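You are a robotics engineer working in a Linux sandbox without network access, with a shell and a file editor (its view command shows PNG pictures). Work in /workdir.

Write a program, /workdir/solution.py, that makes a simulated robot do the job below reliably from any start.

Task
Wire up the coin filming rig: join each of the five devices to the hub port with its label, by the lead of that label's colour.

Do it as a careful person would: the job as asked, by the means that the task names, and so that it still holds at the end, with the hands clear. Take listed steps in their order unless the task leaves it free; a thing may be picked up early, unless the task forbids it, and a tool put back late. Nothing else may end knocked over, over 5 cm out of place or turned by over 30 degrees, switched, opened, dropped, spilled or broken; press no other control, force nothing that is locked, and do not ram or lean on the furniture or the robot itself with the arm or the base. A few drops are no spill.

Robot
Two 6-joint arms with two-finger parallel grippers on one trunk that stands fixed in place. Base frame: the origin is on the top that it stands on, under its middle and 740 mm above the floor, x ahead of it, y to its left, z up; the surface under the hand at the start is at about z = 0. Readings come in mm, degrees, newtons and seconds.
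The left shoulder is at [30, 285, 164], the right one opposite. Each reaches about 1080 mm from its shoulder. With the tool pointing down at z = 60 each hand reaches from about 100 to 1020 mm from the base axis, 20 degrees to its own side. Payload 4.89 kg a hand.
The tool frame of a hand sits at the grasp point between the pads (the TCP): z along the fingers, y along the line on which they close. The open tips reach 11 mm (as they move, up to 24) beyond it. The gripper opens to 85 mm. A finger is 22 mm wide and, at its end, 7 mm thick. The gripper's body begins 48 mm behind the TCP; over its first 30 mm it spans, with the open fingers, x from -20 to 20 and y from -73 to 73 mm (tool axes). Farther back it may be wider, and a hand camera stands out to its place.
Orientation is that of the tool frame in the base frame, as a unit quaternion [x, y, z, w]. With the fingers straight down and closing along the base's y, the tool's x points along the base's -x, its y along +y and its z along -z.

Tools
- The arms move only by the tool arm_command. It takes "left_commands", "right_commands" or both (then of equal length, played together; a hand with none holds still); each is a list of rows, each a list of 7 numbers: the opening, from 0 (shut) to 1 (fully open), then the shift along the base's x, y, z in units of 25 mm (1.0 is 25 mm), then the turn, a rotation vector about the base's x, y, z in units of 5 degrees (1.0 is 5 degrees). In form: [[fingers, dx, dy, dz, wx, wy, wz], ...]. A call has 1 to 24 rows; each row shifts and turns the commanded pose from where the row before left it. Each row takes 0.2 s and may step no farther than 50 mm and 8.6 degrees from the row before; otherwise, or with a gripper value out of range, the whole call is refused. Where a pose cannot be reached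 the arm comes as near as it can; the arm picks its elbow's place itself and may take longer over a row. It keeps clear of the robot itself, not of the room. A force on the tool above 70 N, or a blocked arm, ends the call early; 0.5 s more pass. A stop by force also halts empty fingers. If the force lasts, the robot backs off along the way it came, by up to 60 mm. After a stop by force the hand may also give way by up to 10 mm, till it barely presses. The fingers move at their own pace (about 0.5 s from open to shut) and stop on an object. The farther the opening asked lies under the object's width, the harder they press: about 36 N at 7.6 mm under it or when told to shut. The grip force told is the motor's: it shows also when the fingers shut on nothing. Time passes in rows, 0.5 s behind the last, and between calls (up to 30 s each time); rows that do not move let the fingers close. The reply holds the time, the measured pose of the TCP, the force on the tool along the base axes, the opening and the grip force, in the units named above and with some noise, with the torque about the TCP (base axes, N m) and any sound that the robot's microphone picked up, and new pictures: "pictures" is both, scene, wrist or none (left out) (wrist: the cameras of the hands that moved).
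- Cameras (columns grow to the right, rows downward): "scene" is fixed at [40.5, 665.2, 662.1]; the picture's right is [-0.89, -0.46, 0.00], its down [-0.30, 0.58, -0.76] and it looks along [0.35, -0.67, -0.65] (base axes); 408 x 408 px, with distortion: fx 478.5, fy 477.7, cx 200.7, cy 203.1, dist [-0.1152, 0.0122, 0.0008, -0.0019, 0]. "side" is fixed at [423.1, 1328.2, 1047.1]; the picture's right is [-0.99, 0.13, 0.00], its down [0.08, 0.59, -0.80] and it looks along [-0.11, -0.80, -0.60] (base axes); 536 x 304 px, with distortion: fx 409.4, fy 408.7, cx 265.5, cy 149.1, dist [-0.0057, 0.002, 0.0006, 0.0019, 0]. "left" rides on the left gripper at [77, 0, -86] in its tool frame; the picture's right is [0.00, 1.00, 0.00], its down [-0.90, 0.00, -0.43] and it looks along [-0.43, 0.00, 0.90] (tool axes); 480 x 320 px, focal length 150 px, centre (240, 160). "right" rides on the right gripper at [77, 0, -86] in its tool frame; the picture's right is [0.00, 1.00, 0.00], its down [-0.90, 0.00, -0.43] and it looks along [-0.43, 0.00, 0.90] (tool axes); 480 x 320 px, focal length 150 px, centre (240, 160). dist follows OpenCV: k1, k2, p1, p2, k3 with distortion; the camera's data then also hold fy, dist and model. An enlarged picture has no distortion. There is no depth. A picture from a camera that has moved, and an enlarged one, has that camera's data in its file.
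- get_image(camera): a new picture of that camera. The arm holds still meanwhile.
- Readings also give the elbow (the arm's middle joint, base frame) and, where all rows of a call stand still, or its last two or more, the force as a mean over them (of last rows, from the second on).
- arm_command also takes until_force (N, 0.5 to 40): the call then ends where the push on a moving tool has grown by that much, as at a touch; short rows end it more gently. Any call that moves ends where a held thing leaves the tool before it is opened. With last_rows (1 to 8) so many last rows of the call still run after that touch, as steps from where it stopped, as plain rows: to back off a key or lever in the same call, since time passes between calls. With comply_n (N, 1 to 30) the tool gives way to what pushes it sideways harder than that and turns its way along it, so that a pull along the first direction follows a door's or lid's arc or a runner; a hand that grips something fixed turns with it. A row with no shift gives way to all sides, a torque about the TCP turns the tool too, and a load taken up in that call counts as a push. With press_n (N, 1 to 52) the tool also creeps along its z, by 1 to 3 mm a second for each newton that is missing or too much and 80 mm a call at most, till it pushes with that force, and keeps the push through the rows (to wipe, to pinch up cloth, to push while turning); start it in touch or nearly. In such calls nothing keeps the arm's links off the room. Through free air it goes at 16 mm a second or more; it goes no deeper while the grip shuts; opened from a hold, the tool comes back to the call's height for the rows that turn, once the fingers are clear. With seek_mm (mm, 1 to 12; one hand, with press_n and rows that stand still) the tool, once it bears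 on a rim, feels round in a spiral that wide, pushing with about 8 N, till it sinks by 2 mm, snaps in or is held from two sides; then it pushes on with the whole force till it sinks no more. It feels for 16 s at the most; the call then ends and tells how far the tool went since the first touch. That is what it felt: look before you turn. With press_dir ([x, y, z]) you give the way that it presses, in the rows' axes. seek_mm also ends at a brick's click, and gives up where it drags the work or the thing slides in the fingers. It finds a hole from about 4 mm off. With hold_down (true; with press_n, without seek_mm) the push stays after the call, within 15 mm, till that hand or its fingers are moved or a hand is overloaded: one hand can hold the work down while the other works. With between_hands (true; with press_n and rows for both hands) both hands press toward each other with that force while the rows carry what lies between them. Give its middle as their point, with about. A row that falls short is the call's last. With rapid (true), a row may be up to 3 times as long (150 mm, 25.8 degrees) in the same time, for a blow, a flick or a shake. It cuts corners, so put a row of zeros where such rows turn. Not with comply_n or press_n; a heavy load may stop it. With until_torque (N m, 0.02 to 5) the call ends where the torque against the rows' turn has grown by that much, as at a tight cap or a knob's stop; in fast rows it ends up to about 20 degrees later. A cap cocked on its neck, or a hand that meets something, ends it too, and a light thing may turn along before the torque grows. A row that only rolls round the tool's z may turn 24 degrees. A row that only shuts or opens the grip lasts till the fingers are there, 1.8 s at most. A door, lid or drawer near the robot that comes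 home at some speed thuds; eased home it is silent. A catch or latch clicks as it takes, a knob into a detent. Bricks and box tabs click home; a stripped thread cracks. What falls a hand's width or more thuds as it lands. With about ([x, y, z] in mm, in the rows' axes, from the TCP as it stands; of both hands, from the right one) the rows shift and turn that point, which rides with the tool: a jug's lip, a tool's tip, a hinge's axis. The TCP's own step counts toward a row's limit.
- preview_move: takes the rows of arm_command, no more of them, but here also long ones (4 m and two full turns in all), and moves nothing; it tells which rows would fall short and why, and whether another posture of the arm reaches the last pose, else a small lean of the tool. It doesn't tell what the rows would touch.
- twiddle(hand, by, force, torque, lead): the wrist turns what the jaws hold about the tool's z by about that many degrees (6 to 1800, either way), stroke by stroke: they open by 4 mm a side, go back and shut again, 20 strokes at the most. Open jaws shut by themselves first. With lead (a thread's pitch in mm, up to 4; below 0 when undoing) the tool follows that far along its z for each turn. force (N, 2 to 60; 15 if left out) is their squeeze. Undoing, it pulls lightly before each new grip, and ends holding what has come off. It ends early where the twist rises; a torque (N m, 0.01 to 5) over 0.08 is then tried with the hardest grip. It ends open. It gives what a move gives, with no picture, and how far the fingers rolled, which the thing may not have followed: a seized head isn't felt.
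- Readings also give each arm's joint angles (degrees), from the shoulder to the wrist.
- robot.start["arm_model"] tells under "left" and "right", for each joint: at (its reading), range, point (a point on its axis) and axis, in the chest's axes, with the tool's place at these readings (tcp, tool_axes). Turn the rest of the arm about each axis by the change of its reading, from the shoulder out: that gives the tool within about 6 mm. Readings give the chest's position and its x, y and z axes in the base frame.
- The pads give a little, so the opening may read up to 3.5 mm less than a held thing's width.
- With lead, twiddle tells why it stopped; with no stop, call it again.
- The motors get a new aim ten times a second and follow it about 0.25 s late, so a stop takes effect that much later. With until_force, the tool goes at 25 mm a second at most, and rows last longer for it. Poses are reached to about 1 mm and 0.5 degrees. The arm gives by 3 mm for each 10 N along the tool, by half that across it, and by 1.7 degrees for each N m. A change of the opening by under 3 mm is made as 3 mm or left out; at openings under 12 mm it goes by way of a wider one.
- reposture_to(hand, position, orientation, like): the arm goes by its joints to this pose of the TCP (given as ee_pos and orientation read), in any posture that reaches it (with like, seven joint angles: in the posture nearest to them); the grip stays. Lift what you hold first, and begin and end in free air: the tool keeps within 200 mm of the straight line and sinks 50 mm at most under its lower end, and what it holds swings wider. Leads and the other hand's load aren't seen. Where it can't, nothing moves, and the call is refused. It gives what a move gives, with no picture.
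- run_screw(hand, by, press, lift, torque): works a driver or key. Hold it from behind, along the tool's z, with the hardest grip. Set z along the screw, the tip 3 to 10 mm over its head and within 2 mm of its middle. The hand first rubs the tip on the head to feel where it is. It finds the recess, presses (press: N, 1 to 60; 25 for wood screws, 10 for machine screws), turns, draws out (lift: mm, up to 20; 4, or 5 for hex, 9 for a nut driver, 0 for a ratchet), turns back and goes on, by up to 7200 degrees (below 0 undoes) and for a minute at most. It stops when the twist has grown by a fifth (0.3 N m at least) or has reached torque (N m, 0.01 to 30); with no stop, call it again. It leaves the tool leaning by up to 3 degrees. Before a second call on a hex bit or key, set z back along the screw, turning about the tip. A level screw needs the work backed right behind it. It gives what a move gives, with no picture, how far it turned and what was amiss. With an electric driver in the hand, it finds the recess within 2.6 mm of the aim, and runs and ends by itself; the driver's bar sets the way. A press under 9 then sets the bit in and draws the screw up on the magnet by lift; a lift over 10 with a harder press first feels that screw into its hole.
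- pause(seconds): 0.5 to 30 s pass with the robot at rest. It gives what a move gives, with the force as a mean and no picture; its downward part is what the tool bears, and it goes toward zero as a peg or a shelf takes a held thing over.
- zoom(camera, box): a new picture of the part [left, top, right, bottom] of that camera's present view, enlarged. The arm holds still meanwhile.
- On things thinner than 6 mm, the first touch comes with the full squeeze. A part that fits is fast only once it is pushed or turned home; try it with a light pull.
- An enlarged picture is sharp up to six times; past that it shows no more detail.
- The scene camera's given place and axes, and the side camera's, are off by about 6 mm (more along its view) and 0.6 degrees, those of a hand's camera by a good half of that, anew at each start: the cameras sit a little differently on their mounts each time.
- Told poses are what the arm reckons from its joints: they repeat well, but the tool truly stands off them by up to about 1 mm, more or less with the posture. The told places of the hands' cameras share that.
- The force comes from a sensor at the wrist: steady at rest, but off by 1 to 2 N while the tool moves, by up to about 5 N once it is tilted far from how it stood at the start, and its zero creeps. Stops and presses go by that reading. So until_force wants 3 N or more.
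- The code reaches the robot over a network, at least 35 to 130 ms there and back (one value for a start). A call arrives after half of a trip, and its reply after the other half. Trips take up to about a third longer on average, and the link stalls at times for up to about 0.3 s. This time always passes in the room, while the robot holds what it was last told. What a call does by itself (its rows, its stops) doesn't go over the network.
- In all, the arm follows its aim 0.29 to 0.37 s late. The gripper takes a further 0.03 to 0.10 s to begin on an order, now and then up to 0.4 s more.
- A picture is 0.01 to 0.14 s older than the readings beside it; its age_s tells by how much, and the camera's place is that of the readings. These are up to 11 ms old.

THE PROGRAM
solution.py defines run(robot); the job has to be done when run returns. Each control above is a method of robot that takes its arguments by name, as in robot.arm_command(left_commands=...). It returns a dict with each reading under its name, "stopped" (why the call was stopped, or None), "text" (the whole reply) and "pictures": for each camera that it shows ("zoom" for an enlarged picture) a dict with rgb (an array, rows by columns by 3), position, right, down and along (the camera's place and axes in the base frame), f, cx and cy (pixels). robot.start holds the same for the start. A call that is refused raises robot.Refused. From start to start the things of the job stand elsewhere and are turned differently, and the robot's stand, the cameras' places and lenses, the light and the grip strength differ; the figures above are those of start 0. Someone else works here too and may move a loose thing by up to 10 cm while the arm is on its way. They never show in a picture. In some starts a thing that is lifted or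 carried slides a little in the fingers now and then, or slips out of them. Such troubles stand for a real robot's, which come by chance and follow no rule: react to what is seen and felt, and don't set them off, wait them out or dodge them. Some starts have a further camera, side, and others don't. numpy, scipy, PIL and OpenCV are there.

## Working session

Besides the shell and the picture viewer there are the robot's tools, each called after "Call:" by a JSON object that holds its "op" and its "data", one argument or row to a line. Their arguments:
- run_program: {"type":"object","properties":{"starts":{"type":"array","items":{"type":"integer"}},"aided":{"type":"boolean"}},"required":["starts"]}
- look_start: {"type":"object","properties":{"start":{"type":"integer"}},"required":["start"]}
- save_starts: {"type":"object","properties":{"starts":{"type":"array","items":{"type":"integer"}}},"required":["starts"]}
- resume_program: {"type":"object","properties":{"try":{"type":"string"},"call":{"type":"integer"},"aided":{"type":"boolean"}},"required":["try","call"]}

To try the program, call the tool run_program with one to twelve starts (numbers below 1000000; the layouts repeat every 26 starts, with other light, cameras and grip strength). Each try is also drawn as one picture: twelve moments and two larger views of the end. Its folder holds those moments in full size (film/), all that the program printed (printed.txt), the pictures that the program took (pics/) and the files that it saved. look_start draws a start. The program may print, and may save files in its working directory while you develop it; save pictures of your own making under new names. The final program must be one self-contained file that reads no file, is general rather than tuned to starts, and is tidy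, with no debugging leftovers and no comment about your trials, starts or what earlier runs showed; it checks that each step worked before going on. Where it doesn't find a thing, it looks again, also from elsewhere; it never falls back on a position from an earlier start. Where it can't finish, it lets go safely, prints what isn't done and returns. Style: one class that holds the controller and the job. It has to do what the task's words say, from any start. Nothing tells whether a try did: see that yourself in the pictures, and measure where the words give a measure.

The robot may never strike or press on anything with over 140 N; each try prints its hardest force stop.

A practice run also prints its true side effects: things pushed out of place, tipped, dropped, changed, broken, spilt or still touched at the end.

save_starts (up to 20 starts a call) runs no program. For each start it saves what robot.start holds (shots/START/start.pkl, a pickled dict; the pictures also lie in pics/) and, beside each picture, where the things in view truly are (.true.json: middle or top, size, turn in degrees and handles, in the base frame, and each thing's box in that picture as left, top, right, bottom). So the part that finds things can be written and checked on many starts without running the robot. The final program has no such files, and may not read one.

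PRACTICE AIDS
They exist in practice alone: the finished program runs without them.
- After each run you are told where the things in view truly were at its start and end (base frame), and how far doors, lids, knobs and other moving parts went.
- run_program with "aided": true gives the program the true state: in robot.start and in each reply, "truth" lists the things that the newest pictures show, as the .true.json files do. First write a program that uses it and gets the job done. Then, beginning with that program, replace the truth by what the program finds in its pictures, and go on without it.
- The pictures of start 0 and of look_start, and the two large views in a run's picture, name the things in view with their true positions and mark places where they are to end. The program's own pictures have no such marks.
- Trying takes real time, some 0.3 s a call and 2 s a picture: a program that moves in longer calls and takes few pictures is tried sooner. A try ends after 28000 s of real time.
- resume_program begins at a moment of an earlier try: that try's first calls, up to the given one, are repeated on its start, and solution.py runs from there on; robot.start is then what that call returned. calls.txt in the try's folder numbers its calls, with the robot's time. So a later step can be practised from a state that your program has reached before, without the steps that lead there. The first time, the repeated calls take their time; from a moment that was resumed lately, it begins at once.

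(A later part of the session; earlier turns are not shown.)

```bash
cd /workdir && cat src/b_move.py src/c_vision.py
```

```text
    def way(self, poses, step=25.0, turn=7.0):
        """Poses at even steps along the straight pieces between these."""
        way = [np.asarray(poses[0], float)]
        for a, b in zip(poses, poses[1:]):
            (tcp_a, tcp_b), (axes_a, axes_b) = self.tool([a, b])
            angle = max(np.degrees(Rotation.from_matrix(axes_b @ axes_a.T).magnitude()),
                        np.linalg.norm(np.subtract(b, a)[3:]))
            count = int(np.ceil(max(np.linalg.norm(tcp_b - tcp_a) / step, angle / turn, 1)))
            way += list(np.linspace(a, b, count + 1)[1:])
        return np.array(way)

    def route(self, hand, start, goal, other, ceiling=400, margin=MARGIN):
        """Waypoints from start to goal that keep the arm clear, or None."""
        ends = self.clearance(hand, [start, goal], other)
        if ends[1] < 0:
            return None

        def is_clear(*poses):
            way = self.way(poses)
            wanted = np.minimum.reduce([
                np.full(len(way), margin),
                ends[0] - 2 + 0.1 * np.linalg.norm(way[:, :3] - start[:3], axis=1),
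                ends[1] - 2 + 0.1 * np.linalg.norm(way[:, :3] - goal[:3], axis=1)])
            return (self.clearance(hand, way, other) >= wanted).all()

        if is_clear(start, goal):
            return [goal]
        random = np.random.default_rng(0)
        stops = start + random.uniform(size=(300, 6)) * (goal - start)
        stops += random.uniform(size=(300, 1)) * random.normal(0, [100, 100, 0, 20, 0, 5], (300, 6))
        stops[:, 2] = random.uniform(60, ceiling, 300)
        stops = stops[self.clearance(hand, stops, other) > margin]
        lengths = np.linalg.norm(stops - start, axis=1) + np.linalg.norm(stops - goal, axis=1)
        firsts, lasts = [], []
        for stop in stops[np.argsort(lengths)]:
            first, last = is_clear(start, stop), is_clear(stop, goal)
            if first and last:
                return [stop, goal]
            firsts += [stop] * int(first)
            lasts += [stop] * int(last)
        pairs = sorted(((a, b) for a in firsts for b in lasts), key=lambda pair: np.linalg.norm(np.subtract(*pair)))
        return next(([a, b, goal] for a, b in pairs[:40] if is_clear(a, b)), None)

    # ------------------------------------------------------------------ moving

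    def play(self, ways, **options):
        """Send each hand along its poses, one to a row. Gives False if that ended early."""
        length = max(map(len, ways.values()))
        for first in range(0, length, 24):
            commands = {}
            for hand, way in ways.items():
                way = [self.pose[hand]] + [way[min(k, len(way) - 1)]
                                           for k in range(first, min(first + 24, length))]
                tcp, axes = self.tool(way)
                turns = Rotation.from_matrix(axes[1:] @ axes[:-1].transpose(0, 2, 1))
                commands[hand + "_commands"] = np.c_[
                    np.full(len(way) - 1, self.opening[hand] / 85), np.diff(tcp, axis=0) / 25,
                    turns.as_rotvec(degrees=True) / 5].tolist()
                self.pose[hand] = np.array(way[-1], float)
            self.state = self.robot.arm_command(**commands, pictures="none", **options)
            self.heard += str(self.state.get("heard", ""))
            short = any("out of reach" in key for key in self.state)
            if self.state["stopped"] or short or "press_n" in options:
                for hand in ways:
                    self.pose[hand] = self.measured(hand, self.pose[hand][3])
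                return False
        return True

    def eased(self, hand, points, step):
        """Rows through these waypoints that slow down at each."""
        rows, last = [], self.pose[hand]
        for point in points:
            if np.abs(point - last).max() > 0.01:
                way = self.way([last, point], step)
                rows += [*way[1:-1], 0.7 * point + 0.3 * way[-2], point]
            last = point
        return rows + [last]

    def move(self, hand, *points, step=40.0, **options):
        """Move a hand through free air, straight from waypoint to waypoint."""
        if not self.play({hand: self.eased(hand, points, step)}, **options):
            raise RuntimeError(f"the {hand} arm was stopped on its way ({self.state['stopped']})")

    def travel(self, hand, goal, ceiling=400, **options):
        """Move a hand to a pose by a way that is clear."""
        if np.abs(goal - self.pose[hand]).max() < 0.1:
            return
        for margin in (MARGIN, LEAST_ROOM, 0):
            points = self.route(hand, self.pose[hand], goal, self.pose[OTHER[hand]], ceiling, margin)
            if points is not None:
                return self.move(hand, *points, **options)
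        raise RuntimeError(f"the {hand} arm has no clear way")

    def settle(self, hand, goal):
        """Move a hand to a pose nearby and take out what it then still stands off."""
        self.move(hand, goal, step=15.0)
        error = goal - self.measured(hand, goal[3])
        if np.abs(error[:3]).max() > 0.25:
            self.move(hand, self.pose[hand] + np.clip(error, -2, 2))

    def grip(self, hand, opening):
        """Set the fingers and give the opening that they reach."""
        self.opening[hand] = opening
        self.play({hand: [self.pose[hand]] * 3})
        return self.state[hand + "_opening"]

    def move_both(self, goals):
        """Move both hands straight, each within its own half of the bench."""
        if not self.play({hand: self.eased(hand, goals[hand], 40.0) for hand in goals}):
            raise RuntimeError(f"an arm was stopped on its way ({self.state['stopped']})")

    @staticmethod
    def home(hand, pitch=0.0):
        """The pose from which a hand looks over its half of the bench."""
        return np.array([270 - 1.5 * pitch, 286 * SIDE[hand], 246, 0, 0, pitch])

    @staticmethod
    def parking(hand):
        """Poses in which a hand is out of the other one's way."""
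        return [np.array([x, y * SIDE[hand], z, 0, 0, 0], float)
                for x, y, z in ((270, 286, 246), (380, 340, 340), (560, 300, 400), (330, 640, 330))]

    # ------------------------------------------------------------------ pictures

    def zoom(self, hand, middle, width):
        """An enlarged picture of a hand camera; middle and width are in pixels of the whole view."""
        whole = self.robot.start["pictures"][hand]["rgb"].shape[1::-1]
        size = np.array([3, 2]) * int(np.clip(width, whole[0] / 6 + 1, whole[0]) / 3)
        corner = np.clip(np.asarray(middle) - size / 2, 0, whole - size).astype(int)
        reply = self.robot.zoom(camera=hand, box=[*corner.tolist(), *(corner + size).tolist()])
        return self.view(hand, reply["pictures"]["zoom"], self.state[hand + "_ee_pos"])

    def look(self, hand, point, span):
        """An enlarged picture that is about span mm wide at this point."""
        whole = dict(self.robot.start["pictures"][hand])
        tool = Rotation.from_quat(self.state[hand + "_orientation"]).as_matrix()
        whole["right"], whole["down"], whole["along"] = self.mount_axes[hand] @ tool.T
        view = self.view(hand, whole, self.state[hand + "_ee_pos"])
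        point = np.asarray(point, float)[:3]
        return self.zoom(hand, self.project(view, point), span / self.pixel_size(view, point))

    def view(self, hand, picture, tcp):
        """A picture of a hand camera together with where that camera truly was."""
        view = SimpleNamespace(
            hand=hand, tcp=np.array(tcp, float), rgb=picture["rgb"].astype(np.float32),
            told=np.array([picture["right"], picture["down"], picture["along"]], float),
            f=picture["f"], centre=np.array([picture["cx"], picture["cy"]], float))
        return self.mounted(view, self.mount_error[hand])

    def mounted(self, view, error):
        """Place a view's camera, given the shift and turn of the camera on its mount."""
        view.eye = view.tcp + (self.mount_place[view.hand] + error[:3]) @ view.told
        view.axes = Rotation.from_rotvec(error[3:], degrees=True).as_matrix() @ view.told
        return view

    @staticmethod
    def project(view, points):
        ahead = (points - view.eye) @ view.axes.T
        return view.centre + view.f * ahead[..., :2] / np.maximum(ahead[..., 2:], 1.0)

    @staticmethod
    def pixel_size(view, points):
        """Millimetres per pixel at these points."""
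        return (points - view.eye) @ view.axes[2] / view.f

    @staticmethod
    def sample(image, pixels):
        """Interpolated values of a one-channel image; NaN outside it."""
        return ndimage.map_coordinates(image, [pixels[..., 1] - 0.5, pixels[..., 0] - 0.5],
                                       order=1, cval=np.nan)

    def colour_at(self, view, points):
        pixels = self.project(view, points)
        return np.stack([self.sample(view.rgb[..., k], pixels) for k in range(3)], -1)

    def edges(self, image, pixels, normals, reach):
        """The steepest fall of the image along each normal: its pixel and how far it falls."""
        steps = np.arange(-reach - 1.5, reach + 1.6, 0.5)
        profile = self.sample(image, pixels[:, None] + steps[:, None] * normals[:, None])
        fall = ndimage.gaussian_filter1d(profile[:, :-2] - profile[:, 2:], 1.2, axis=1)
        fall = np.where(np.isnan(fall).any(1, keepdims=True), 0.0, fall)
        steps = steps[1:-1]
        peak = 1 + np.argmax((fall * np.exp(-0.5 * (steps / (reach + 1)) ** 2))[:, 1:-1], 1)
        before, top, after = (fall[np.arange(len(peak)), peak + k] for k in (-1, 0, 1))
        between = 0.5 * (before - after) / np.minimum(before - 2 * top + after, -1e-9)
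        offset = steps[peak] + 0.5 * np.clip(between, -1, 1)
        return pixels + offset[:, None] * normals, top

    # ------------------------------------------------------------------ finding ports

    @staticmethod
    def port_outline(offsets):
        """Points on the rims of the plates and labels of a box, and their outward normals."""
        points, normals = [], []
        for offset in offsets:
            for (width, height), rise in ((PLATE, 0), (LABEL, LABEL_RISE)):
                for sign in (-1, 1):
                    for t in np.linspace(3 - width / 2, width / 2 - 3, 10):
                        points.append([0, offset + t, rise + sign * height / 2])
                        normals.append([0, 0, sign])
                    for t in np.linspace(3 - height / 2, height / 2 - 3, 6):
                        points.append([0, offset + sign * width / 2, rise + t])
                        normals.append([0, sign, 0])
        return np.array(points, float), np.array(normals, float)

    def fit_ports(self, view, pose, offsets):
        """Fit a box's pose to the rims of its plates and labels.

        Gives the pose, the share of the rims that was seen, and the edges it rests on.
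        """
        image = np.log(view.rgb.max(2) + 25)
        rim, outward = self.port_outline(offsets)
        pose, height_doubt = np.array(pose, float), 0.02 if view.hand in self.calibrated else 8
        for reach in (2.5, 1.5, 1.0, 0.7):
            pixels = self.project(view, self.place(rim, pose))
            along = self.project(view, self.place(rim + np.cross(outward, [1, 0, 0]), pose))
            normals = (along - pixels)[:, ::-1] * [1, -1]
            out = self.project(view, self.place(rim + outward, pose)) - pixels
            normals *= (np.sign(np.sum(normals * out, 1)) /
                        np.maximum(np.linalg.norm(normals, axis=1), 1e-9))[:, None]
            scale = max(self.pixel_size(view, pose[:3]), 0.1)
            found, fall = self.edges(image, pixels, normals, max(reach / scale, 1.5))
            seen = fall > 0.05
            if seen.sum() < 20:
                return pose, 0.0, None
            edges = (rim[seen], found[seen], normals[seen])

            def misfit(free):
                return np.r_[self.rim_misfit(view, [*free, 0, 0], *edges),
                             (free[2] - PORT_HEIGHT) / height_doubt]

            fit = least_squares(misfit, pose[:4], loss="soft_l1", f_scale=0.4)
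            pose[:4] = fit.x
        close = np.abs(fit.fun[:-1]) < max(0.9, 0.45 / scale)
        return pose, close.sum() / len(rim), tuple(part[close] for part in edges)

    def rim_misfit(self, view, pose, rim, found, normals):
        return np.sum((self.project(view, self.place(rim, pose)) - found) * normals, 1)

    def label_colour(self, view, port):
        """The colour of a port's label, judged against the grey plate under it."""
        spots = np.array([[0, t, z] for t in np.linspace(-12, 12, 9) for z in (-5, -4, 4, 5)])
        label = self.colour_at(view, self.place(spots + [0, 0, LABEL_RISE], port))
        plate = self.colour_at(view, self.place(spots * [1, 1, 1.6], port))
        tint = np.median(np.nan_to_num(label), 0) / (np.median(np.nan_to_num(plate), 0) + 1)
        return self.colour_name(tint)

    @staticmethod
    def colour_name(rgb):
        hue, saturation, _ = cv2.cvtColor(np.float32(rgb)[None, None], cv2.COLOR_RGB2HSV)[0, 0]
        if saturation < 0.28:
            return "white"
        return min(HUES, key=lambda colour: abs((hue - HUES[colour] + 180) % 360 - 180))

    def spot_ports(self, view):
        """All ports in a view, as (quality, colour, pose): a light plate under a label, on black."""
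        image = cv2.GaussianBlur(np.log(view.rgb.max(2) + 25), (0, 0), 0.8)
        spots = np.mgrid[220:520:1.5, -640:640:2.5, PORT_HEIGHT:PORT_HEIGHT + 1].reshape(3, -1).T
        spots = spots[np.isfinite(self.sample(image, self.project(view, spots)))]
        level = [self.sample(image, self.project(view, spots + [0, 0, z]))
                 for z in (-7, 7, -15, 30.5)]
        spots = spots[np.minimum(level[0], level[1]) - np.maximum(level[2], level[3]) > 0.2]
        rim, outward = self.port_outline([0])
        probes = np.vstack([rim[::2] - 1.8 * outward[::2], rim[::2] + 1.8 * outward[::2]])
        yaws = np.arange(-48, 49, 8)
        scores = np.zeros((len(yaws), len(spots)))
        for score, yaw in zip(scores, yaws):
            values = self.sample(image, self.project(
                view, spots[:, None] + self.place(probes, [0, 0, 0, yaw, 0, 0])))
            step = np.nan_to_num(np.subtract(*np.split(values, 2, axis=1)))
            score[:] = np.clip(step, -0.3, 0.3).mean(1)
        ports = []
        while len(spots) and scores.max() > 0.13:
            turn, best = np.unravel_index(scores.argmax(), scores.shape)
            pose, quality, _ = self.fit_ports(view, [*spots[best], yaws[turn], 0, 0], [0])
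            if quality > 0.7:
                ports.append((quality, self.label_colour(view, pose), pose))
            scores[:, np.linalg.norm(spots - spots[best], axis=1) < 22] = 0
        return ports

    # ------------------------------------------------------------------ finding plugs

    @staticmethod
    def likeness(rgb, colour):
        """An image that is high where a picture shows this colour."""
        red, green, blue = np.moveaxis(rgb, 2, 0)
        if colour == "white":
            return 0.7 * np.log(rgb.min(2) + 25)
        excess = {"red": red - green, "yellow": np.minimum(red, green) - blue,
                  "blue": blue - red, "green": green - np.maximum(red, blue)}[colour]
        return excess / (rgb.max(2) + 25)

    def outline(self, view, colour, pose):
        """Points along the outline of a plug's housing, in the plug's frame, and their normals.

        The points lie on the box that is left of the housing without its rounding.
        """
        width, rounding, _ = PLUGS[colour]
        half = np.array([HOUSING_LENGTH, width, HOUSING_HEIGHT]) / 2 - rounding
        corners = half * (np.indices((2, 2, 2)).reshape(3, -1).T * 2 - 1)
        pixels = self.project(view, self.place(corners, pose))
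        hull = cv2.convexHull(pixels.astype(np.float32), returnPoints=False)[:, 0]
        points, normals = [], []
        for a, b in zip(hull, np.roll(hull, -1)):
            along = pixels[b] - pixels[a]
            length = np.linalg.norm(along) + 1e-9
            count = int(length * self.pixel_size(view, pose[:3]) / 1.2) + 1
            for share in (np.arange(count) + 0.5) / count:
                points.append(corners[a] + share * (corners[b] - corners[a]))
                normals.append([along[1] / length, -along[0] / length])
        points, normals = np.array(points), np.array(normals)
        sleeve = self.place(np.linspace([-13, 0, 0], [-30, 0, 0], 12), pose)
        rims = self.rim_pixels(view, colour, pose, points, normals)
        apart = np.linalg.norm(rims[:, None] - self.project(view, sleeve), axis=2).min(1)
        free = apart * self.pixel_size(view, pose[:3]) > 4.2
        return points[free], normals[free]

    def rim_pixels(self, view, colour, pose, points, normals):
        points = self.place(points, pose)
        rounding = PLUGS[colour][1] / self.pixel_size(view, points)
        return self.project(view, points) + rounding[:, None] * normals

    def fit_plug(self, views, colour, pose, doubt, reaches=(3.0, 2.0, 1.2, 0.8)):
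        """Fit a plug's pose to its outline. Gives the pose and the share of the outline seen.

        doubt tells how far the pose may be off: along, across and over the plug, then in yaw,
        roll and pitch.
        """
        images = [self.likeness(view.rgb, colour) for view in views]
        guess, change = np.array(pose, float), np.zeros(6)

        def changed(change):
            return np.r_[self.place(change[:3] * doubt[:3], guess),
                         guess[3:] + change[3:] * doubt[3:]]

        for reach in reaches:
            pose, edges, total = changed(change), [], 0
            for view, image in zip(views, images):
                points, normals = self.outline(view, colour, pose)
                scale = max(self.pixel_size(view, pose[:3]), 0.1)
                found, fall = self.edges(image, self.rim_pixels(view, colour, pose, points, normals),
                                         normals, max(reach / scale, 1.5))
                seen = fall > 0.02
                edges.append((view, points[seen], normals[seen], found[seen], 0.12 + 0.4 * scale))
                total += len(points)

            def misfit(change):
                pose = changed(change)
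                return np.concatenate([
                    np.sum((self.rim_pixels(view, colour, pose, points, normals) - found) * normals, 1)
                    * self.pixel_size(view, guess[:3]) / noise
                    for view, points, normals, found, noise in edges])

            change = least_squares(lambda free: np.r_[np.arcsinh(misfit(free) / reach), free / reach * 2],
                                   change, xtol=1e-3).x
        return changed(change), np.sum(np.abs(misfit(change)) < 2.5) / max(total, 1)

    def chart(self, views):
        """Where views from one place show each lead on the bench: maps with a cell per mm."""
        cells = np.moveaxis(np.mgrid[0:BENCH[0], -BENCH[1]:BENCH[1], 6:7][..., 0], 0, -1)
        chart = SimpleNamespace(views=views, seen=np.zeros(cells.shape[:2], bool),
                                masks={colour: np.zeros(cells.shape[:2], bool) for colour in COLOURS})
        bare = cells[..., 0] < self.bench[0] + 15
        for name, box in self.boxes.items():
            local = (cells - box[:3]) @ self.axes(box)
            bare &= (local[..., 0] < -1) | (np.abs(local[..., 1]) > BOXES[name][1] + 12)
        for view in views:
            pixels = np.float32(self.project(view, cells) - 0.5)
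            seen = (pixels > 0).all(2) & (pixels < 2 * self.middle(view) - 1).all(2)
            if not seen.any():
                continue
            part = ndimage.find_objects(seen.astype(int))[0]
            seen = seen[part] & bare[part]
            chart.seen[part] |= seen
            flat = cv2.remap(view.rgb, pixels[part], None, cv2.INTER_LINEAR,
                             borderMode=cv2.BORDER_REFLECT)
            flat = cv2.GaussianBlur(flat, (0, 0), 0.7)
            hue, saturation, _ = cv2.split(cv2.cvtColor(flat, cv2.COLOR_RGB2HSV))
            for colour in COLOURS:
                level = self.likeness(flat, colour)
                level -= level.min()
                relief = level - cv2.medianBlur(np.uint8(np.minimum(level * 150, 255)), 71) / 150
                if colour == "white":
                    relief *= saturation < 0.33
                else:
                    relief *= np.abs((hue - HUES[colour] + 180) % 360 - 180) < HUE_SPREAD[colour]
                least = np.maximum(LEAST_RELIEF[colour], 0.45 * cv2.dilate(relief, np.ones((7, 7))))
                chart.masks[colour][part] |= seen & (relief > least)
        return chart

    @staticmethod
    def middle(view):
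        return np.array(view.rgb.shape[1::-1]) / 2

    @staticmethod
    def lookup(mask, points):
        """The values of a chart's map under these points; 0 off the chart."""
        cells = np.moveaxis(points[..., :2] + [0, BENCH[1]], -1, 0)
        return ndimage.map_coordinates(np.asarray(mask, np.float32), cells, order=1)

    def spot_plugs(self, chart, colour):
        """All plugs of a colour that lie on a chart, as (quality, pose)."""
        width, mask = PLUGS[colour][0], chart.masks[colour]
        depth = ndimage.distance_transform_edt(ndimage.binary_closing(mask, iterations=2))
        cores = np.argwhere((depth > 4) & (depth > cv2.dilate(depth, np.ones((5, 5))) - 1))
        spots = np.c_[cores - [0, BENCH[1]], np.full(len(cores), 6.0)][::2]
        yaws = np.arange(-180, 180, 8)
        turns = self.axes([[0, 0, 0, yaw, 0, 0] for yaw in yaws])

        def share(image, alongs, acrosses):
            offsets = np.array([[s, t, 0] for s in alongs for t in acrosses], float)
            points = spots[:, None, None] + np.einsum("tij,nj->tni", turns, offsets)
            return self.lookup(image, points).mean(2)

        housing = share(mask, range(-11, 12, 2), np.linspace(1.5 - width / 2, width / 2 - 1.5, 4))
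        flanks = share(mask, range(-12, 13, 4), (-width / 2 - 6, width / 2 + 6))
        neck = share(mask, (-21, -25), (-7, 7)) + share(mask, (21, 25), (-7, 7))
        tail, nose = share(mask, range(-28, -16, 2), (0,)), share(mask, range(20, 32, 2), (0,))
        scores = (housing - flanks - 0.3 * neck + 0.4 * (tail - nose)) * (housing > 0.7) * (tail > 0.3)
        plugs = []
        while len(spots) and scores.max() > 0.75:
            best, turn = np.unravel_index(scores.argmax(), scores.shape)
            view = min(chart.views, key=lambda view: np.max(
                np.abs(self.project(view, spots[best]) / self.middle(view) - 1)))
            pose, quality = self.fit_plug([view], colour, [*spots[best], yaws[turn], 0, 0], LYING)
            if quality > 0.45:
                plugs.append((quality + scores.max(), pose))
            apart = np.abs((spots - spots[best]) @ turns[turn])
            scores[(apart[:, 0] < 26) & (apart[:, 1] < width)] = 0
        return plugs

    def trace(self, chart, colour, plug):
        """Poses every 5 mm along the lead behind a plug, as far as a chart shows it."""
        ridge = cv2.GaussianBlur(np.float32(chart.masks[colour]), (0, 0), 1.5)
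        behind = np.outer(np.arange(-2, -25, -2), [1, 0, 0])
        poses = [self.beside(self.shift(*plug[:2], 6, plug[3]), self.shift(-20))]
        while len(poses) < 90:
            turns = [poses[-1] + self.shift(yaw=yaw) for yaw in (0, -4, 4, -9, 9, -15, 15, -22, 22)]
            shares = self.lookup(ridge, np.array([self.place(behind, turn) for turn in turns])).mean(1)
            if shares.max() < 0.25:
                break
            poses.append(self.beside(turns[shares.argmax()], self.shift(-5)))
        return poses
```

```bash
cd /workdir && cat src/d_survey.py src/e_plan.py
```

```text
    # ------------------------------------------------------------------ taking stock

    def name_ports(self, ports):
        """The poses of the boxes that these ports belong to."""
        def hub_from(colour, pose):
            return self.beside(pose, np.array([0, -self.slots[colour], 0, 0, 0, 0]))

        def neighbours(pose):
            return any(abs(np.linalg.norm(other[:2] - pose[:2]) - PORT_PITCH) < 4 for *_, other in ports)

        on_hub = [(colour, pose) for _, colour, pose in ports if neighbours(pose)]
        if not self.slots and {colour for colour, _ in on_hub} == set(COLOURS):
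            order = sorted(COLOURS, key=lambda c: np.median([p[1] for k, p in on_hub if k == c]))
            self.slots = {colour: PORT_PITCH * (k - 2) for k, colour in enumerate(order)}
        boxes = {}
        if self.slots and on_hub:
            boxes["hub"] = np.median([hub_from(*port) for port in on_hub], 0)
        hub = boxes.get("hub", self.boxes.get("hub"))
        for _, colour, pose in sorted(ports, key=lambda port: port[0]):
            if hub is not None and not neighbours(pose) and np.linalg.norm(pose[:2] - hub[:2]) > 110:
                boxes[colour] = pose
        return boxes

    def find_boxes(self):
        """Find the hub and the devices, from farther places where one is missing."""
        ports = []
        for shift, pitch in ((0, -15), (-50, -8), (50, -8), (-110, -20)):
            self.move_both({hand: [self.home(hand, pitch) + [0, shift * SIDE[hand], 0, 0, 0, 0]]
                            for hand in HANDS})
            for hand in HANDS:
                for y in (-170, 30, 230):
                    view = self.look(hand, [390, self.pose[hand][1] - y * SIDE[hand], 36], 330)
                    ports += self.spot_ports(view)
            self.boxes.update(self.name_ports(ports))
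            if len(self.boxes) == len(BOXES):
                break
        if "hub" not in self.boxes:
            raise RuntimeError("the hub is not to be seen")
        self.bench = np.array([
            max(self.place([[BOX_DEPTH, y * BOXES[name][1], 0] for y in (-1, 1)], box)[:, 0].max()
                for name, box in self.boxes.items()) - BOX_DEPTH,
            np.median([box[1] - BOXES[name][2] for name, box in self.boxes.items()])])

    def calibrate(self, hand):
        """Work out how a camera sits on its hand by looking at the hub from several sides."""
        offsets, sightings = list(self.slots.values()), []
        for stand in ([-90, 60, 100, -65, 0, -15], [-120, 0, 150, 0, 0, -15],
                      [-75, 0, 65, 0, 0, -35], [-90, -60, 100, 65, 0, -15])[::SIDE[hand]]:
            goal = self.beside(self.boxes["hub"], np.array(stand, float))
            if self.clearance(hand, goal, self.pose[OTHER[hand]])[0] < 5:
                continue
            self.travel(hand, goal)
            view = self.look(hand, self.boxes["hub"][:3] + [0, 0, 10], 215)
            hub = self.name_ports(self.spot_ports(view)).get("hub")
            if hub is not None:
                hub, quality, edges = self.fit_ports(view, hub, offsets)
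                if quality > 0.45:
                    sightings.append((view, edges))
                    self.boxes["hub"] = hub
        if len(sightings) < 3:
            return False

        def misfit(free):
            hub = [*free[6:8], PORT_HEIGHT, free[8], 0, 0]
            return np.concatenate([self.rim_misfit(self.mounted(view, free[:6]), hub, *edges)
                                   for view, edges in sightings] + [free[:6] / [4, 4, 6, .1, .1, .1]])

        fit = least_squares(misfit, np.r_[np.zeros(6), self.boxes["hub"][[0, 1, 3]]], loss="soft_l1")
        if np.std(fit.fun) > 0.8:
            return False
        self.mount_error[hand] = fit.x[:6]
        self.calibrated.add(hand)
        self.boxes["hub"] = np.array([*fit.x[6:8], PORT_HEIGHT, fit.x[8], 0, 0])
        return True

    def look_round(self, hand):
        """A chart of the bench as a hand sees it from where it is."""
        return self.chart([self.zoom(hand, (column, row), 180)
                           for column in (160, 320) for row in (60, 140)])

    def port(self, colour, name):
        box = self.shift(*self.boxes[name][:2], PORT_HEIGHT, self.boxes[name][3])
        return self.beside(box, self.shift(y=self.slots[colour] if name == "hub" else 0))

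    def seat(self, colour, name):
        """The pose of a plug that is home in a port."""
        return self.beside(self.port(colour, name), self.shift(-HOUSING_LENGTH / 2))

    def free_ports(self, colour):
        """The boxes whose port of this colour is still empty, from right to left."""
        names = [name for name in (colour, "hub") if name in self.boxes and (colour, name) not in self.filled]
        return sorted(names, key=lambda name: self.boxes[name][1])

    def go_home(self):
        for hand in sorted(HANDS, key=lambda hand: self.pose[hand][2]):
            self.travel(hand, self.home(hand))

    def survey(self):
        """The loose plugs that are to be seen, and the charts that show them."""
        self.go_home()
        charts, found = [self.look_round(hand) for hand in HANDS], []
        for chart in charts:
            eye = chart.views[0].eye
            for colour in filter(self.free_ports, COLOURS):
                seats = [self.seat(*port)[:3] for port in self.filled if port[0] == colour]
                shadows = [eye + (seat - eye) * (eye[2] - 6) / (eye[2] - seat[2]) for seat in seats]
                found += [SimpleNamespace(colour=colour, pose=pose, quality=quality, chart=chart)
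                          for quality, pose in self.spot_plugs(chart, colour)
                          if all(np.linalg.norm(pose[:3] - shadow) > 22 for shadow in shadows)]
        plugs = []
        for plug in sorted(found, key=lambda plug: -plug.quality):
            alike = [other for other in plugs if other.colour == plug.colour]
            if all(np.linalg.norm(plug.pose[:3] - other.pose[:3]) > 14 for other in alike):
                plugs.append(plug)
        return plugs, charts

    # ------------------------------------------------------------------ choosing what to do

    def taken(self, plug):
        """A map of where leads lie, without this plug and the lead just behind it."""
        own = np.zeros(plug.chart.seen.shape, np.uint8)
        spine = np.array([self.place([x, 0, 0], plug.pose) for x in (20, -13)] + [pose[:3] for pose in plug.lead[:16]])
        cells = np.int32(spine[:, 1::-1] + [BENCH[1], 0])
        cv2.polylines(own, [cells[:2]], False, 1, PLUGS[plug.colour][0] + 9)
        cv2.polylines(own, [cells[1:]], False, 1, 13)
        own = own.astype(bool) & plug.chart.masks[plug.colour]
        return np.float32(np.any(list(plug.chart.masks.values()), 0) & ~own)

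    def crowding(self, taken, pose, width, inner=0.0):
        """The share of the room that the fingers need around a pose which leads take up."""
        room = np.array([[s, side * t, 0] for s in range(-16, 11, 2) for side in (-1, 1)
                         for t in np.arange(inner, width / 2 + FINGER_GAP + 9)])
        return self.lookup(taken, self.place(room, pose)).mean()

    def destination(self, plug, plugs):
        """The box for a plug, such that its lead ends up in a plain bend."""
        names = self.free_ports(plug.colour)
        mates = [other for other in plugs if other.colour == plug.colour and other is not plug]
        if len(names) == 1 or not mates:
            return min(names, key=lambda name: np.linalg.norm(self.boxes[name][:2] - plug.pose[:2]))
        left = self.axes(plug.pose)[:, 1] + self.axes(mates[0].pose)[:, 1] + [0, 0.3, 0]
        return names[int(left @ (plug.pose - mates[0].pose)[:3] > 0)]

    def anchor(self, colour):
        """The port in which one end of a lead already sits, or None."""
        return next((self.port(*port) for port in self.filled if port[0] == colour), None)

    def unwound(self, plug):
        """A plug's pose with its yaw counted so that turning it to its port leaves no loop."""
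        anchor = self.anchor(plug.colour)
        middle = 0 if anchor is None else 70 * np.sign(self.port(plug.colour, plug.name)[1] - anchor[1])
        return plug.pose + self.shift(yaw=360 * np.round((middle - plug.pose[3]) / 360))

    def grasps(self, width, yaws, rolls, pitches):
        """Poses of a hand in the frame of what it takes, with the fingertips just off the bench."""
        grasps = np.array([self.shift(-3, 0, -4.5, yaw, roll, pitch)
                           for yaw in yaws for roll in rolls for pitch in pitches])
        grasps[:, 2] += np.abs(np.sin(np.radians(grasps[:, 4:]))) @ [width / 2 + FINGER_GAP + 6, 11]
        return grasps

    def room(self, hand, frames, grasps, other, touching=None):
        """For each grasp, the least clearance of the arm with what it holds at each of these poses."""
        poses = [self.beside(frame, grasp) for grasp in grasps for frame in frames]
        return self.clearance(hand, poses, other, touching).reshape(len(grasps), -1).min(1)

    def holds(self, colour, pose, width, grasps):
        """The ways to take hold of something at this pose, the handiest first."""
        steps, frames = [], [pose + self.shift(z=z) for z in (0, 25, 45)]
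        awkward = np.abs(grasps[:, 3:] - [0, 0, -15 * (width > CORD)]) @ [0.02, 1.0, 0.3]
        for hand in HANDS:
            for rank, park in enumerate(self.parking(OTHER[hand])):
                rooms = self.room(hand, frames, grasps, park)
                costs = np.maximum(MARGIN - rooms, 0) + awkward + 2 * rank - SIDE[hand] * pose[1] / 100
                steps += [SimpleNamespace(cost=cost, hand=hand, park=park, colour=colour, width=width,
                                          pose=pose, grasp=grasp, held=None)
                          for cost, room, grasp in zip(costs, rooms, grasps) if room >= LEAST_ROOM]
        return sorted(steps, key=lambda step: step.cost)

    def has_ways(self, step, goal):
        """Whether the arm can come from home, carry what it takes to this pose, and go back."""
        hand, home = step.hand, self.home(step.hand)
        lifted, goal = (self.beside(pose, step.grasp) for pose in (step.pose + self.shift(z=45), goal))
        return all(self.route(hand, start, end, step.park, ceiling, 10) is not None
                   for start, end, ceiling in ((lifted, goal, 140), (home, lifted, 400), (goal, home, 400)))

    def plug_steps(self, colour, pose, name):
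        """The ways to take a plug at this pose straight to a port, the handiest first."""
        width, _, tip = PLUGS[colour]
        seat = self.seat(colour, name)
        frames = [self.beside(seat, self.shift(x, 0, z)) for x, z in ((0, 0), (-tip - 5, 0), (-tip - 5, 30))]
        steps = []
        for step in self.holds(colour, pose, width, self.grasps(width, [0], [0], (-25, -20, -15, -11, -8, -6, -4, -2, 0))):
            room = self.room(step.hand, frames, [step.grasp], step.park, name)[0]
            if room >= LEAST_ROOM:
                step.cost += max(MARGIN - room, 0) - SIDE[step.hand] * seat[1] / 100
                step.action, step.name, step.goal = self.plug_in, name, frames[-1]
                steps.append(step)
        return sorted(steps, key=lambda step: step.cost)

    def plug_step(self, plug):
        steps = self.plug_steps(plug.colour, self.unwound(plug), plug.name)
        return next((step for step in steps[:4] if step.cost < 30 and self.has_ways(step, step.goal)), None)

    def is_slack(self, colour, start, goal, length):
        """Whether a point that has this much lead to its plugged end may go from start to goal."""
        anchor = self.anchor(colour)
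        return anchor is None or (np.linalg.norm(goal[:2] - anchor[:2])
                                  < max(np.linalg.norm(start[:2] - anchor[:2]), 0.65 * length))

    def shift_step(self, plug):
        """A step that lays a plug down nearby, where a hand can then take it to its port."""
        width, pose = PLUGS[plug.colour][0], self.unwound(plug)
        grasps = self.grasps(width, (0, 180, -180), (0, -6, 6, -12, 12), range(-30, 21, 10))
        steps = [step for step in self.holds(plug.colour, pose, width, grasps)[:12] if step.cost < 32]
        shifts = [self.shift(far * np.cos(way), far * np.sin(way), 0, -np.sign(pose[3]) * min(turn, abs(pose[3])))
                  for far in (20, 45, 75, 110, 150, 200) for way in np.radians(range(0, 360, 30))
                  for turn in (0, 30, 60, 100)]
        port = self.port(plug.colour, plug.name)
        shifts.sort(key=lambda shift: np.linalg.norm(shift[:2]) + 0.4 * abs(shift[3])
                    + 0.3 * np.linalg.norm(pose[:2] + shift[:2] - port[:2]))
        for shift in shifts:
            goal = self.shift(*pose[:2], 6, pose[3]) + shift
            if self.crowding(plug.taken, goal, width + 8) > 0.01 or not self.is_slack(plug.colour, pose, goal, 450):
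                continue
            step = next((step for step in steps if self.room(
                step.hand, [goal, goal + self.shift(z=45)], [step.grasp], step.park)[0] > 10), None)
            if step and self.is_handy(plug, goal) and self.has_ways(step, goal + self.shift(z=25)):
                step.action, step.goal = self.lay_aside, goal
                return step
        return None

    def is_handy(self, plug, pose):
        """Whether a plug that comes to lie about at this pose can go straight to its port."""
        return all(any(step.cost < 22 for step in self.plug_steps(plug.colour, pose + error, plug.name))
                   for error in (self.shift(-12, 12 * np.sign(pose[1])), self.shift(8)))

    def drag_step(self, plug):
        """A step that pinches the lead behind a plug and draws the plug out into the open."""
        grasps = self.grasps(CORD, (0, 180, -180), [0], (0, -8, 8)) - self.shift(-3, 0, 0.6)
        for index in range(4 + 4 * plug.misses, min(len(plug.lead), 50), 2):
            pose = plug.lead[index]
            if (self.crowding(plug.taken, pose, CORD + 8, inner=7) > 0.01
                    or self.lookup(plug.chart.masks[plug.colour], self.place(
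                        np.outer(range(-10, 11, 2), [1, 0, 0]), pose)).mean() < 0.8):
                continue
            steps = [step for step in self.holds(plug.colour, pose, CORD, grasps)[:6] if step.cost < 16]
            open_bench = self.shift(self.bench[0] - 150, np.clip(pose[1], -170, 170))
            far = np.clip(np.linalg.norm((open_bench - plug.pose)[:2]), 70, 150)
            goals = [self.shift(*self.place([-far * np.cos(way), far * np.sin(way), 0], pose), pose[3])
                     for way in np.radians(range(-75, 76, 15))]
            for goal in sorted(goals, key=lambda goal: np.linalg.norm((goal - open_bench)[:2]))[:5]:
                for step in steps:
                    if (self.is_slack(plug.colour, pose, goal, 430 - 5 * index)
                            and self.room(step.hand, [goal], [step.grasp], step.park)[0] > 10
                            and self.has_ways(step, goal + self.shift(z=25))):
                        step.action, step.goal = self.lay_aside, goal
                        return step
        return None

    def choose(self, plugs):
        """The next step. Plugs that lie free go first, then leads already begun, then the farthest."""
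        def count(marks, plug, reach):
            return sum(colour == plug.colour and np.linalg.norm(place[:2] - plug.pose[:2]) < reach
                       for colour, place in marks)

        for plug in plugs:
            plug.name, plug.misses = self.destination(plug, plugs), count(self.misses, plug, 15)
            plug.lead = self.trace(plug.chart, plug.colour, plug.pose)
            plug.taken = self.taken(plug)
            plug.crowding = self.crowding(plug.taken, plug.pose, PLUGS[plug.colour][0])
            plug.rank = (3000 * plug.crowding + 400 * plug.misses + 600 * max(1.9 - plug.quality, 0)
                         + 300 * len(self.free_ports(plug.colour)) - plug.pose[0]
                         - 200 * count(self.laid[-1:], plug, 30))
        for plug in sorted(plugs, key=lambda plug: plug.rank):
            step = None
            if plug.crowding < 0.06 and plug.misses < 2:
                step = self.plug_step(plug) or self.shift_step(plug)
            step = step or self.drag_step(plug)
            self.note("plan", plug.colour, plug.name, plug.pose[[0, 1, 3]].round(), plug.quality, plug.crowding, step and (step.action.__name__, step.width, step.hand, step.grasp[3:], step.park[:2], round(step.cost), step.pose[[0, 1, 3]].round(), step.goal[[0, 1, 3]].round()))
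            if step:
                step.origin = plug.pose
                return step
        return None
```

```bash
cd /workdir && cat src/f_work.py tmp/dev.py tmp/x4.py tmp/lay.py tmp/t.py tmp/sh.py tmp/off.py
```

```text
    # ------------------------------------------------------------------ handling a plug

    def roomiest(self, hand, poses):
        """The first of these poses that leaves the arm good room, else the one that leaves most."""
        return poses[np.argmax(np.minimum(self.clearance(hand, poses, self.pose[OTHER[hand]]), MARGIN))]

    def measure_plug(self, step):
        """Bring the hand over a plug, looking at it from two places on the way."""
        hand, colour, views = step.hand, step.colour, []
        hovers = [self.beside(step.pose, step.grasp + self.shift(x, y, 60, pitch=pitch))
                  for x, pitch in ((0, 5), (20, 10), (-20, 0)) for y in (-30, 30)]
        self.travel(hand, self.roomiest(hand, hovers))
        for span in (90, 70):
            if views:
                self.move(hand, self.beside(step.pose, step.grasp) + self.shift(z=25))
            views.append(self.look(hand, step.pose, span))
            pose, quality = self.fit_plug(views, colour, step.pose, LOOSE)
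            if len(views) == 1 or (np.abs(pose[[2, 4, 5]] - [6, 0, 0]) < [1.0, 5, 4]).all():
                pose, quality = self.fit_plug(views, colour, np.r_[pose[:2], 6, pose[3], 0, 0], LYING)
            if quality < 0.5:
                self.note("lost", pose, quality)
                raise RuntimeError(f"the {colour} plug is not as it was seen")
            step.pose = pose
        self.note("plug", step.pose, quality)

    def measure_lead(self, step):
        """Bring the hand over a stretch of lead and look where exactly that lies."""
        self.travel(step.hand, self.beside(step.pose, step.grasp) + self.shift(z=45))
        mask = self.chart([self.look(step.hand, step.pose, 130)]).masks[step.colour]
        options = [self.beside(step.pose, self.shift(y=y, yaw=yaw))
                   for y in sorted(range(-14, 15), key=abs) for yaw in (0, -12, 12, -24, 24)]
        stretch = np.mgrid[-12:13:3, -2:3, 0:1].reshape(3, -1).T
        shares = self.lookup(mask, np.array([self.place(stretch, pose) for pose in options])).mean(1)
        if shares.max() < 0.5:
            raise RuntimeError(f"the {step.colour} lead is not as it was seen")
        step.pose = options[shares.argmax()]

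    def take(self, step):
        """Close the fingers on a plug's housing or on a lead."""
        hand, width = step.hand, step.width
        self.travel(OTHER[hand], step.park)
        self.opening[hand] = max(width + 2 * FINGER_GAP, 20)
        (self.measure_plug if width > CORD else self.measure_lead)(step)
        goal = self.beside(step.pose, step.grasp)
        self.settle(hand, goal + self.shift(z=14))
        self.play({hand: self.eased(hand, [self.pose[hand] - self.shift(z=14)], 4)}, until_force=6)
        if self.measured(hand)[2] > goal[2] + 1.5:
            self.note("blocked", self.measured(hand), goal)
            raise RuntimeError(f"something lies beside the {step.colour} lead")
        if not -3.5 < self.grip(hand, 0) - width < 2.5:
            self.note("opening", self.state[hand + "_opening"])
            raise RuntimeError(f"the fingers have not closed on the {step.colour} lead as they should")
        step.held = self.offset(self.measured(hand, goal[3]), step.pose) * [1, 0, 1, 0, 0, 1]

    def lay_down(self, step, pose):
        """Carry what the hand holds to a pose on the bench."""
        goal = self.beside(pose, step.grasp)
        self.carry(step.hand, goal + self.shift(z=25))
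        self.play({step.hand: self.eased(step.hand, [goal + self.shift(z=1)], 5)}, until_force=6)

    def lay_aside(self, step):
        """Move a plug or a lead to a handier place."""
        self.take(step)
        self.move(step.hand, self.pose[step.hand] + self.shift(z=25), step=15.0, until_force=6)
        self.lay_down(step, step.goal)
        self.let_go(step)
        self.laid.append((step.colour, step.goal))

    def ends_in_hand(self, step):
        """Where the hand's camera sees the two ends of the held housing, in mm across its view."""
        expected = self.beside(self.measured(step.hand), step.held)
        view = self.look(step.hand, expected, 70)
        pose, _ = self.fit_plug([view], step.colour, expected, HELD)
        ends = np.array([[HOUSING_LENGTH, 0, HOUSING_HEIGHT]]) * [[0.5], [-0.5]]
        rows = [self.project(view, self.place(ends, plug))[:, 1] for plug in (pose, expected)]
        return np.subtract(*rows) * self.pixel_size(view, expected[:3])

    def holding(self, step, plug):
        """The hand pose that puts the held plug at this pose."""
        return self.beside(plug, self.offset(step.held, np.zeros(6)))

    def before_port(self, step, gap, side=0.0, rise=0.0):
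        """The hand pose that holds the plug's tip this far in front of its port."""
        offset = self.shift(-gap - PLUGS[step.colour][2], side, rise)
        return self.holding(step, self.beside(self.seat(step.colour, step.name), offset))

    def carry(self, hand, goal):
        """Carry a plug low over the bench, stopping if its lead catches."""
        self.travel(hand, goal, ceiling=140, step=25.0, until_force=6)

    def measure_port(self, step):
        """Carry the plug to where the camera sees past it to the port, and measure the port."""
        hand, near = step.hand, np.sign(self.pose[step.hand][1] - self.port(step.colour, step.name)[1]) or 1
        for sides in ((near, -near), (-near, near)):
            stands = [self.before_port(step, gap, side * 68, 38) * [1, 1, 1, 1, 1, lean]
                      for lean, gap in ((1, 25), (1, 12), (0.5, 12), (0, 12), (1, 50)) for side in sides]
            self.carry(hand, self.roomiest(hand, stands))
            port = self.port(step.colour, step.name)
            view = self.look(hand, port[:3] + [0, 0, 10], 110)
            pose, quality, _ = self.fit_ports(view, port, [0])
            if quality < 0.75:
                ports = [port for port in self.spot_ports(view) if port[1] == step.colour]
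                quality, _, pose = max(ports, key=lambda port: port[0], default=(0, None, None))
            if quality > 0.7:
                self.note("port", pose[:4], self.offset(port, pose)[[0, 1, 3]], quality)
                self.boxes[step.name] = self.beside(pose, self.offset(port, self.boxes[step.name]))
                return
        raise RuntimeError(f"the {step.colour} port of the {BOXES[step.name][0]} is not where it was")

    def push(self, step):
        """Push the plug along its port until it snaps in; its box may slide back to the rail."""
        hand, port = step.hand, self.port(step.colour, step.name)
        ahead = np.r_[self.axes(port)[:, 0], 0, 0, 0]
        goal = self.pose[hand] + ahead * (max(self.bench[0] - port[0], 0) + PLUGS[step.colour][2] + 25)
        self.heard = ""
        for _ in range(4):
            self.play({hand: self.way([self.pose[hand], goal], 3.0)[1:]}, until_force=30)
            if "limit" not in str(self.state["stopped"]):
                break
        plug = self.beside(self.measured(hand), step.held)
        self.note("pushed", self.offset(self.seat(step.colour, step.name), plug), self.heard, str(self.state["stopped"])[:60])
        return "snap" in self.heard.rpartition("pop")[2]

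    def plug_in(self, step):
        """Take a plug to its port and push it home."""
        hand = step.hand
        self.take(step)
        ends = self.ends_in_hand(step)
        self.move(hand, self.pose[hand] + self.shift(z=45), step=15.0, until_force=6)
        for _ in range(3):
            self.measure_port(step)
            slip = self.ends_in_hand(step) - ends
            self.note("slip", slip, ends)
            if np.abs(slip).max() > 1.0:
                raise RuntimeError(f"the {step.colour} plug has slid in the fingers")
            self.move(hand, self.before_port(step, 5, rise=30), self.before_port(step, 5), step=20.0, until_force=6)
            self.settle(hand, self.before_port(step, 3))
            if self.push(step):
                break
            self.move(hand, self.before_port(step, 5), self.before_port(step, 5, rise=30), step=10.0)
        else:
            raise RuntimeError(f"the {step.colour} plug does not go into the {BOXES[step.name][0]}")
        seat = self.seat(step.colour, step.name)
        slid = self.offset(seat, self.beside(self.measured(hand), step.held))[0]
        self.boxes[step.name] = self.beside(self.boxes[step.name], self.shift(max(slid - 1, 0)))
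        self.filled.add((step.colour, step.name))
        self.let_go(step)

    def let_go(self, step):
        """Open the fingers a little and draw the hand up."""
        step.held = None
        self.grip(step.hand, max(step.width, self.state[step.hand + "_opening"], 10) + 2 * FINGER_GAP)
        here, other = self.pose[step.hand], self.pose[OTHER[step.hand]]
        ahead = self.shift(*self.axes(here * [0, 0, 0, 1, 0, 0])[:, 0])
        ways = [[here + first * ahead, here + last * ahead + self.shift(z=50)]
                for first, last in ((0, 0), (-8, -8), (-16, -16), (0, 15), (-16, -30))]
        rooms = [self.clearance(step.hand, self.way([here, *way], 5)[-9:], other).min() for way in ways]
        self.move(step.hand, *ways[np.argmax(np.minimum(rooms, 12))], step=15.0)

    def put_back(self, step):
        """After a setback, lay a plug that is still held back where it lay, and let go."""
        hand = step.hand
        if step.held is not None and self.state[hand + "_opening"] > 1.5:
            try:
                self.lay_down(step, step.pose)
            except RuntimeError:
                self.play({hand: self.eased(hand, [np.r_[self.pose[hand][:2], 10, self.pose[hand][3:]]], 5)},
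                          until_force=6)
        if step.held is not None or self.pose[hand][2] < 40:
            self.let_go(step)

    # ------------------------------------------------------------------ the job

    def prepare(self):
        """Raise the hands, find the boxes and calibrate both cameras on the hub."""
        self.move_both({hand: [self.shift(*self.pose[hand][:2], max(self.pose[hand][2], 320)),
                               self.home(hand) + self.shift(z=70)] for hand in HANDS})
        self.find_boxes()
        for hand in HANDS:
            self.calibrate(hand)
            self.travel(hand, self.home(hand))
        self.find_boxes()
        self.note({k[0]: v[[0, 1, 3]].round().astype(int).tolist() for k, v in self.boxes.items()}, self.bench, self.calibrated)

    def work(self):
        self.prepare()
        for _ in range(22):
            if len(self.filled) == 10:
                break
            plugs, _ = self.survey()
            step = self.choose(plugs)
            if step is None:
                break
            try:
                step.action(step)
            except RuntimeError as setback:
                self.note("SETBACK", setback)
                self.misses.append((step.colour, step.origin))
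                self.put_back(step)
        self.survey()
        self.note("filled", len(self.filled))


import pickle, time
np.set_printoptions(suppress=True, precision=2, linewidth=200)
class Dev(Wiring):
    def __init__(s, robot):
        s.log = []; s.t0 = time.time()
        super().__init__(robot)
    def note(s, *a):
        print(f"[{s.state['clock']:.0f}]", *[round(float(x), 2) if isinstance(x, (float, np.floating)) else x for x in a])
    def zoom(s, hand, middle, width):
        v = super().zoom(hand, middle, width)
        import sys
        f = sys._getframe(1); tag = f.f_code.co_name
        while tag in ('look', '<listcomp>'): f = f.f_back; tag = f.f_code.co_name
        d = dict(vars(v)); d['rgb'] = d['rgb'].astype(np.uint8)
        d.update(tag=tag, clock=s.state['clock'], pose=s.measured(hand), opening=s.state[hand + '_opening'])
        s.log.append(d); v.n = len(s.log) - 1
        return v
    def save(s):
        st = {k: v for k, v in vars(s).items() if k not in ('robot', 'state')}
        pickle.dump(st, open('dev.pkl', 'wb'))
    def show(s, hand, tag=''):
        r = s.state
        extra = {k: r[k] for k in r if not k.startswith(('left_', 'right_', 'chest')) and k not in ('clock', 'stopped', 'text', 'pictures', 'truth') and 'allow' not in k}
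        s.note(tag, s.measured(hand), 'F', r[hand + '_wrist_force'], r[hand + '_opening'], r['stopped'], extra)
def resumed(robot, run):
    import glob
    st = pickle.load(open(glob.glob(f'/workdir/runs/{run}*/dev.pkl')[0], 'rb'))
    state = robot.start
    w = Dev.__new__(Dev); vars(w).update(st); w.robot = robot; w.state = state; w.log = []
    state['pictures'] = pickle.load(open('/workdir/shots/0/start.pkl', 'rb'))['pictures']
    w.pose = {h: w.measured(h, w.pose[h][3]) for h in HANDS}
    return w
def rows_for(w, way, opening=.4):
    tcp, axes = w.tool(way)
    turns = Rotation.from_matrix(axes[1:] @ axes[:-1].transpose(0, 2, 1))
    return np.c_[np.full(len(way) - 1, opening), np.diff(tcp, axis=0) / 25, turns.as_rotvec(degrees=True) / 5].tolist()
def run(robot):
    w = Dev(robot)
    try: w.work()
    finally: w.save(); print('real', round(time.time() - w.t0))
import sys; sys.path.insert(0,'tmp')
from off import *
import re,ast
def layout(s):
    txt=open('tmp/truth.txt').read().split('== start ')[s+1].split('\n')[1:]
    w=rig(s); plugs=[]; devs=[]
    for l in txt:
        if not l.strip(): continue
        o=ast.literal_eval(l.strip())
        if isinstance(o,tuple): plugs.append(types.SimpleNamespace(colour=o[0].split()[0],pose=np.array([*o[1],(o[3]+90+180)%360-180,0,0]),quality=2.4))
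        else: devs.append(o)
    return w,plugs,devs
if __name__=='__main__':
  for s in range(26):
    w,plugs,devs=layout(s); print(s,len(plugs),[(d['name'],d['centre'][:2],d['yaw']) for d in devs])
NM={'preview monitor':'white','video camera':'green','video microscope':'blue','microphone':'red','ring light':'yellow'}
def scene(s):
    w,plugs,devs=layout(s); d=devs[0]
    by=min((-90,-40,10,60),key=lambda y:abs(y+S.BOXES[NM[d['name']]][2]-d['centre'][1])); bx=365 if s in(1,17) else 415
    w.bench=np.array([bx,by]); w.boxes={n:np.array([bx,by+S.BOXES[n][2],26,0,0,0.]) for n in S.BOXES}
    for d in devs:
        y=d['yaw']+90; w.boxes[NM[d['name']]]=w.beside(np.array([*d['centre'][:2],26,y,0,0]),w.shift(-50))
    w.slots=dict(yellow=76,red=38,blue=0,white=-38,green=-76); w.note=print
    w.pose={h:w.home(h) for h in S.HANDS}
    return w,plugs
import sys; sys.path.insert(0,'tmp')
from lay import *
for s in eval(sys.argv[1]):
    w,plugs=scene(s); o=[]; t0=time.time()
    for p in plugs:
        if p.colour not in ('green','yellow','white'): continue
        p.name=w.destination(p,plugs); p.taken=np.zeros((480,1240),np.float32)
        st=w.plug_step(p)
        if st is None:
            st=w.shift_step(p)
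            o.append(f"{p.colour[0]}>{p.name[0]}{p.pose[[0,1,3]].astype(int).tolist()}:"+(f"{st.hand[0]}{st.grasp[3:].astype(int).tolist()}c{st.cost:.0f}>{st.goal[[0,1,3]].astype(int).tolist()}" if st else 'NONE').replace(' ',''))
    for c,q in(('green',w.shift(w.bench[0]-130,w.bench[1]-190,6,-30)),('yellow',w.shift(w.bench[0]-130,w.bench[1]+200,6,30))):
        st=w.plug_steps(c,q,c); o.append('| '+(f"{st[0].hand[0]} {st[0].grasp[5]} c{st[0].cost:.0f} {w.has_ways(st[0],st[0].goal)}" if st else 'NO'))
    print(s,round(time.time()-t0),*o,flush=True)
import sys; sys.path.insert(0,'tmp')
from off import *
w,V=load(sys.argv[1]); idx=eval(sys.argv[2]); cols=int(sys.argv[3]) if len(sys.argv)>3 else 3; sc=float(sys.argv[4]) if len(sys.argv)>4 else 1
mont([bgr(V[i]) for i in idx],'tmp/m1.png',cols,sc,[f"{i%len(V)} {V[i].tag} {V[i].clock}" for i in idx])
import sys,pickle,json,glob,types,time; sys.path.insert(0,'tmp')
import numpy as np, cv2
from mont import mont
from tr import truth
np.set_printoptions(suppress=True,precision=2,linewidth=200)
S=types.ModuleType('S'); exec(''.join(open(f).read() for f in sorted(glob.glob('src/[a-y]_*.py'))),S.__dict__)
def rig(s):
    st=pickle.load(open(f'shots/{s}/start.pkl','rb'))
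    return S.Wiring(types.SimpleNamespace(start=st))
def load(run):
    st=pickle.load(open(glob.glob(f'runs/{run}*/dev.pkl')[0] if '/' not in str(run) else run,'rb'))
    w=rig(0); vars(w).update(st); w.note=print
    V=[]
    for d in st['log']:
        v=types.SimpleNamespace(**d); v.rgb=v.rgb.astype(np.float32); V.append(w.mounted(v,w.mount_error[v.hand]))
    return w,V
def bgr(v): return v.rgb[:,:,::-1].astype(np.uint8).copy()
def wire(w,v,im,lo,hi,pose,col=(0,255,255)):
    c=np.array([[x,y,z] for x in(lo[0],hi[0]) for y in(lo[1],hi[1]) for z in(lo[2],hi[2])],float)
    P=w.place(c,pose)
    if ((P-v.eye)@v.axes[2]).min()<20: return
    uv=w.project(v,P)
    for a in range(8):
        for b in(1,2,4):
            if not a&b: cv2.line(im,tuple(np.int32(uv[a])),tuple(np.int32(uv[a|b])),col,1)
```

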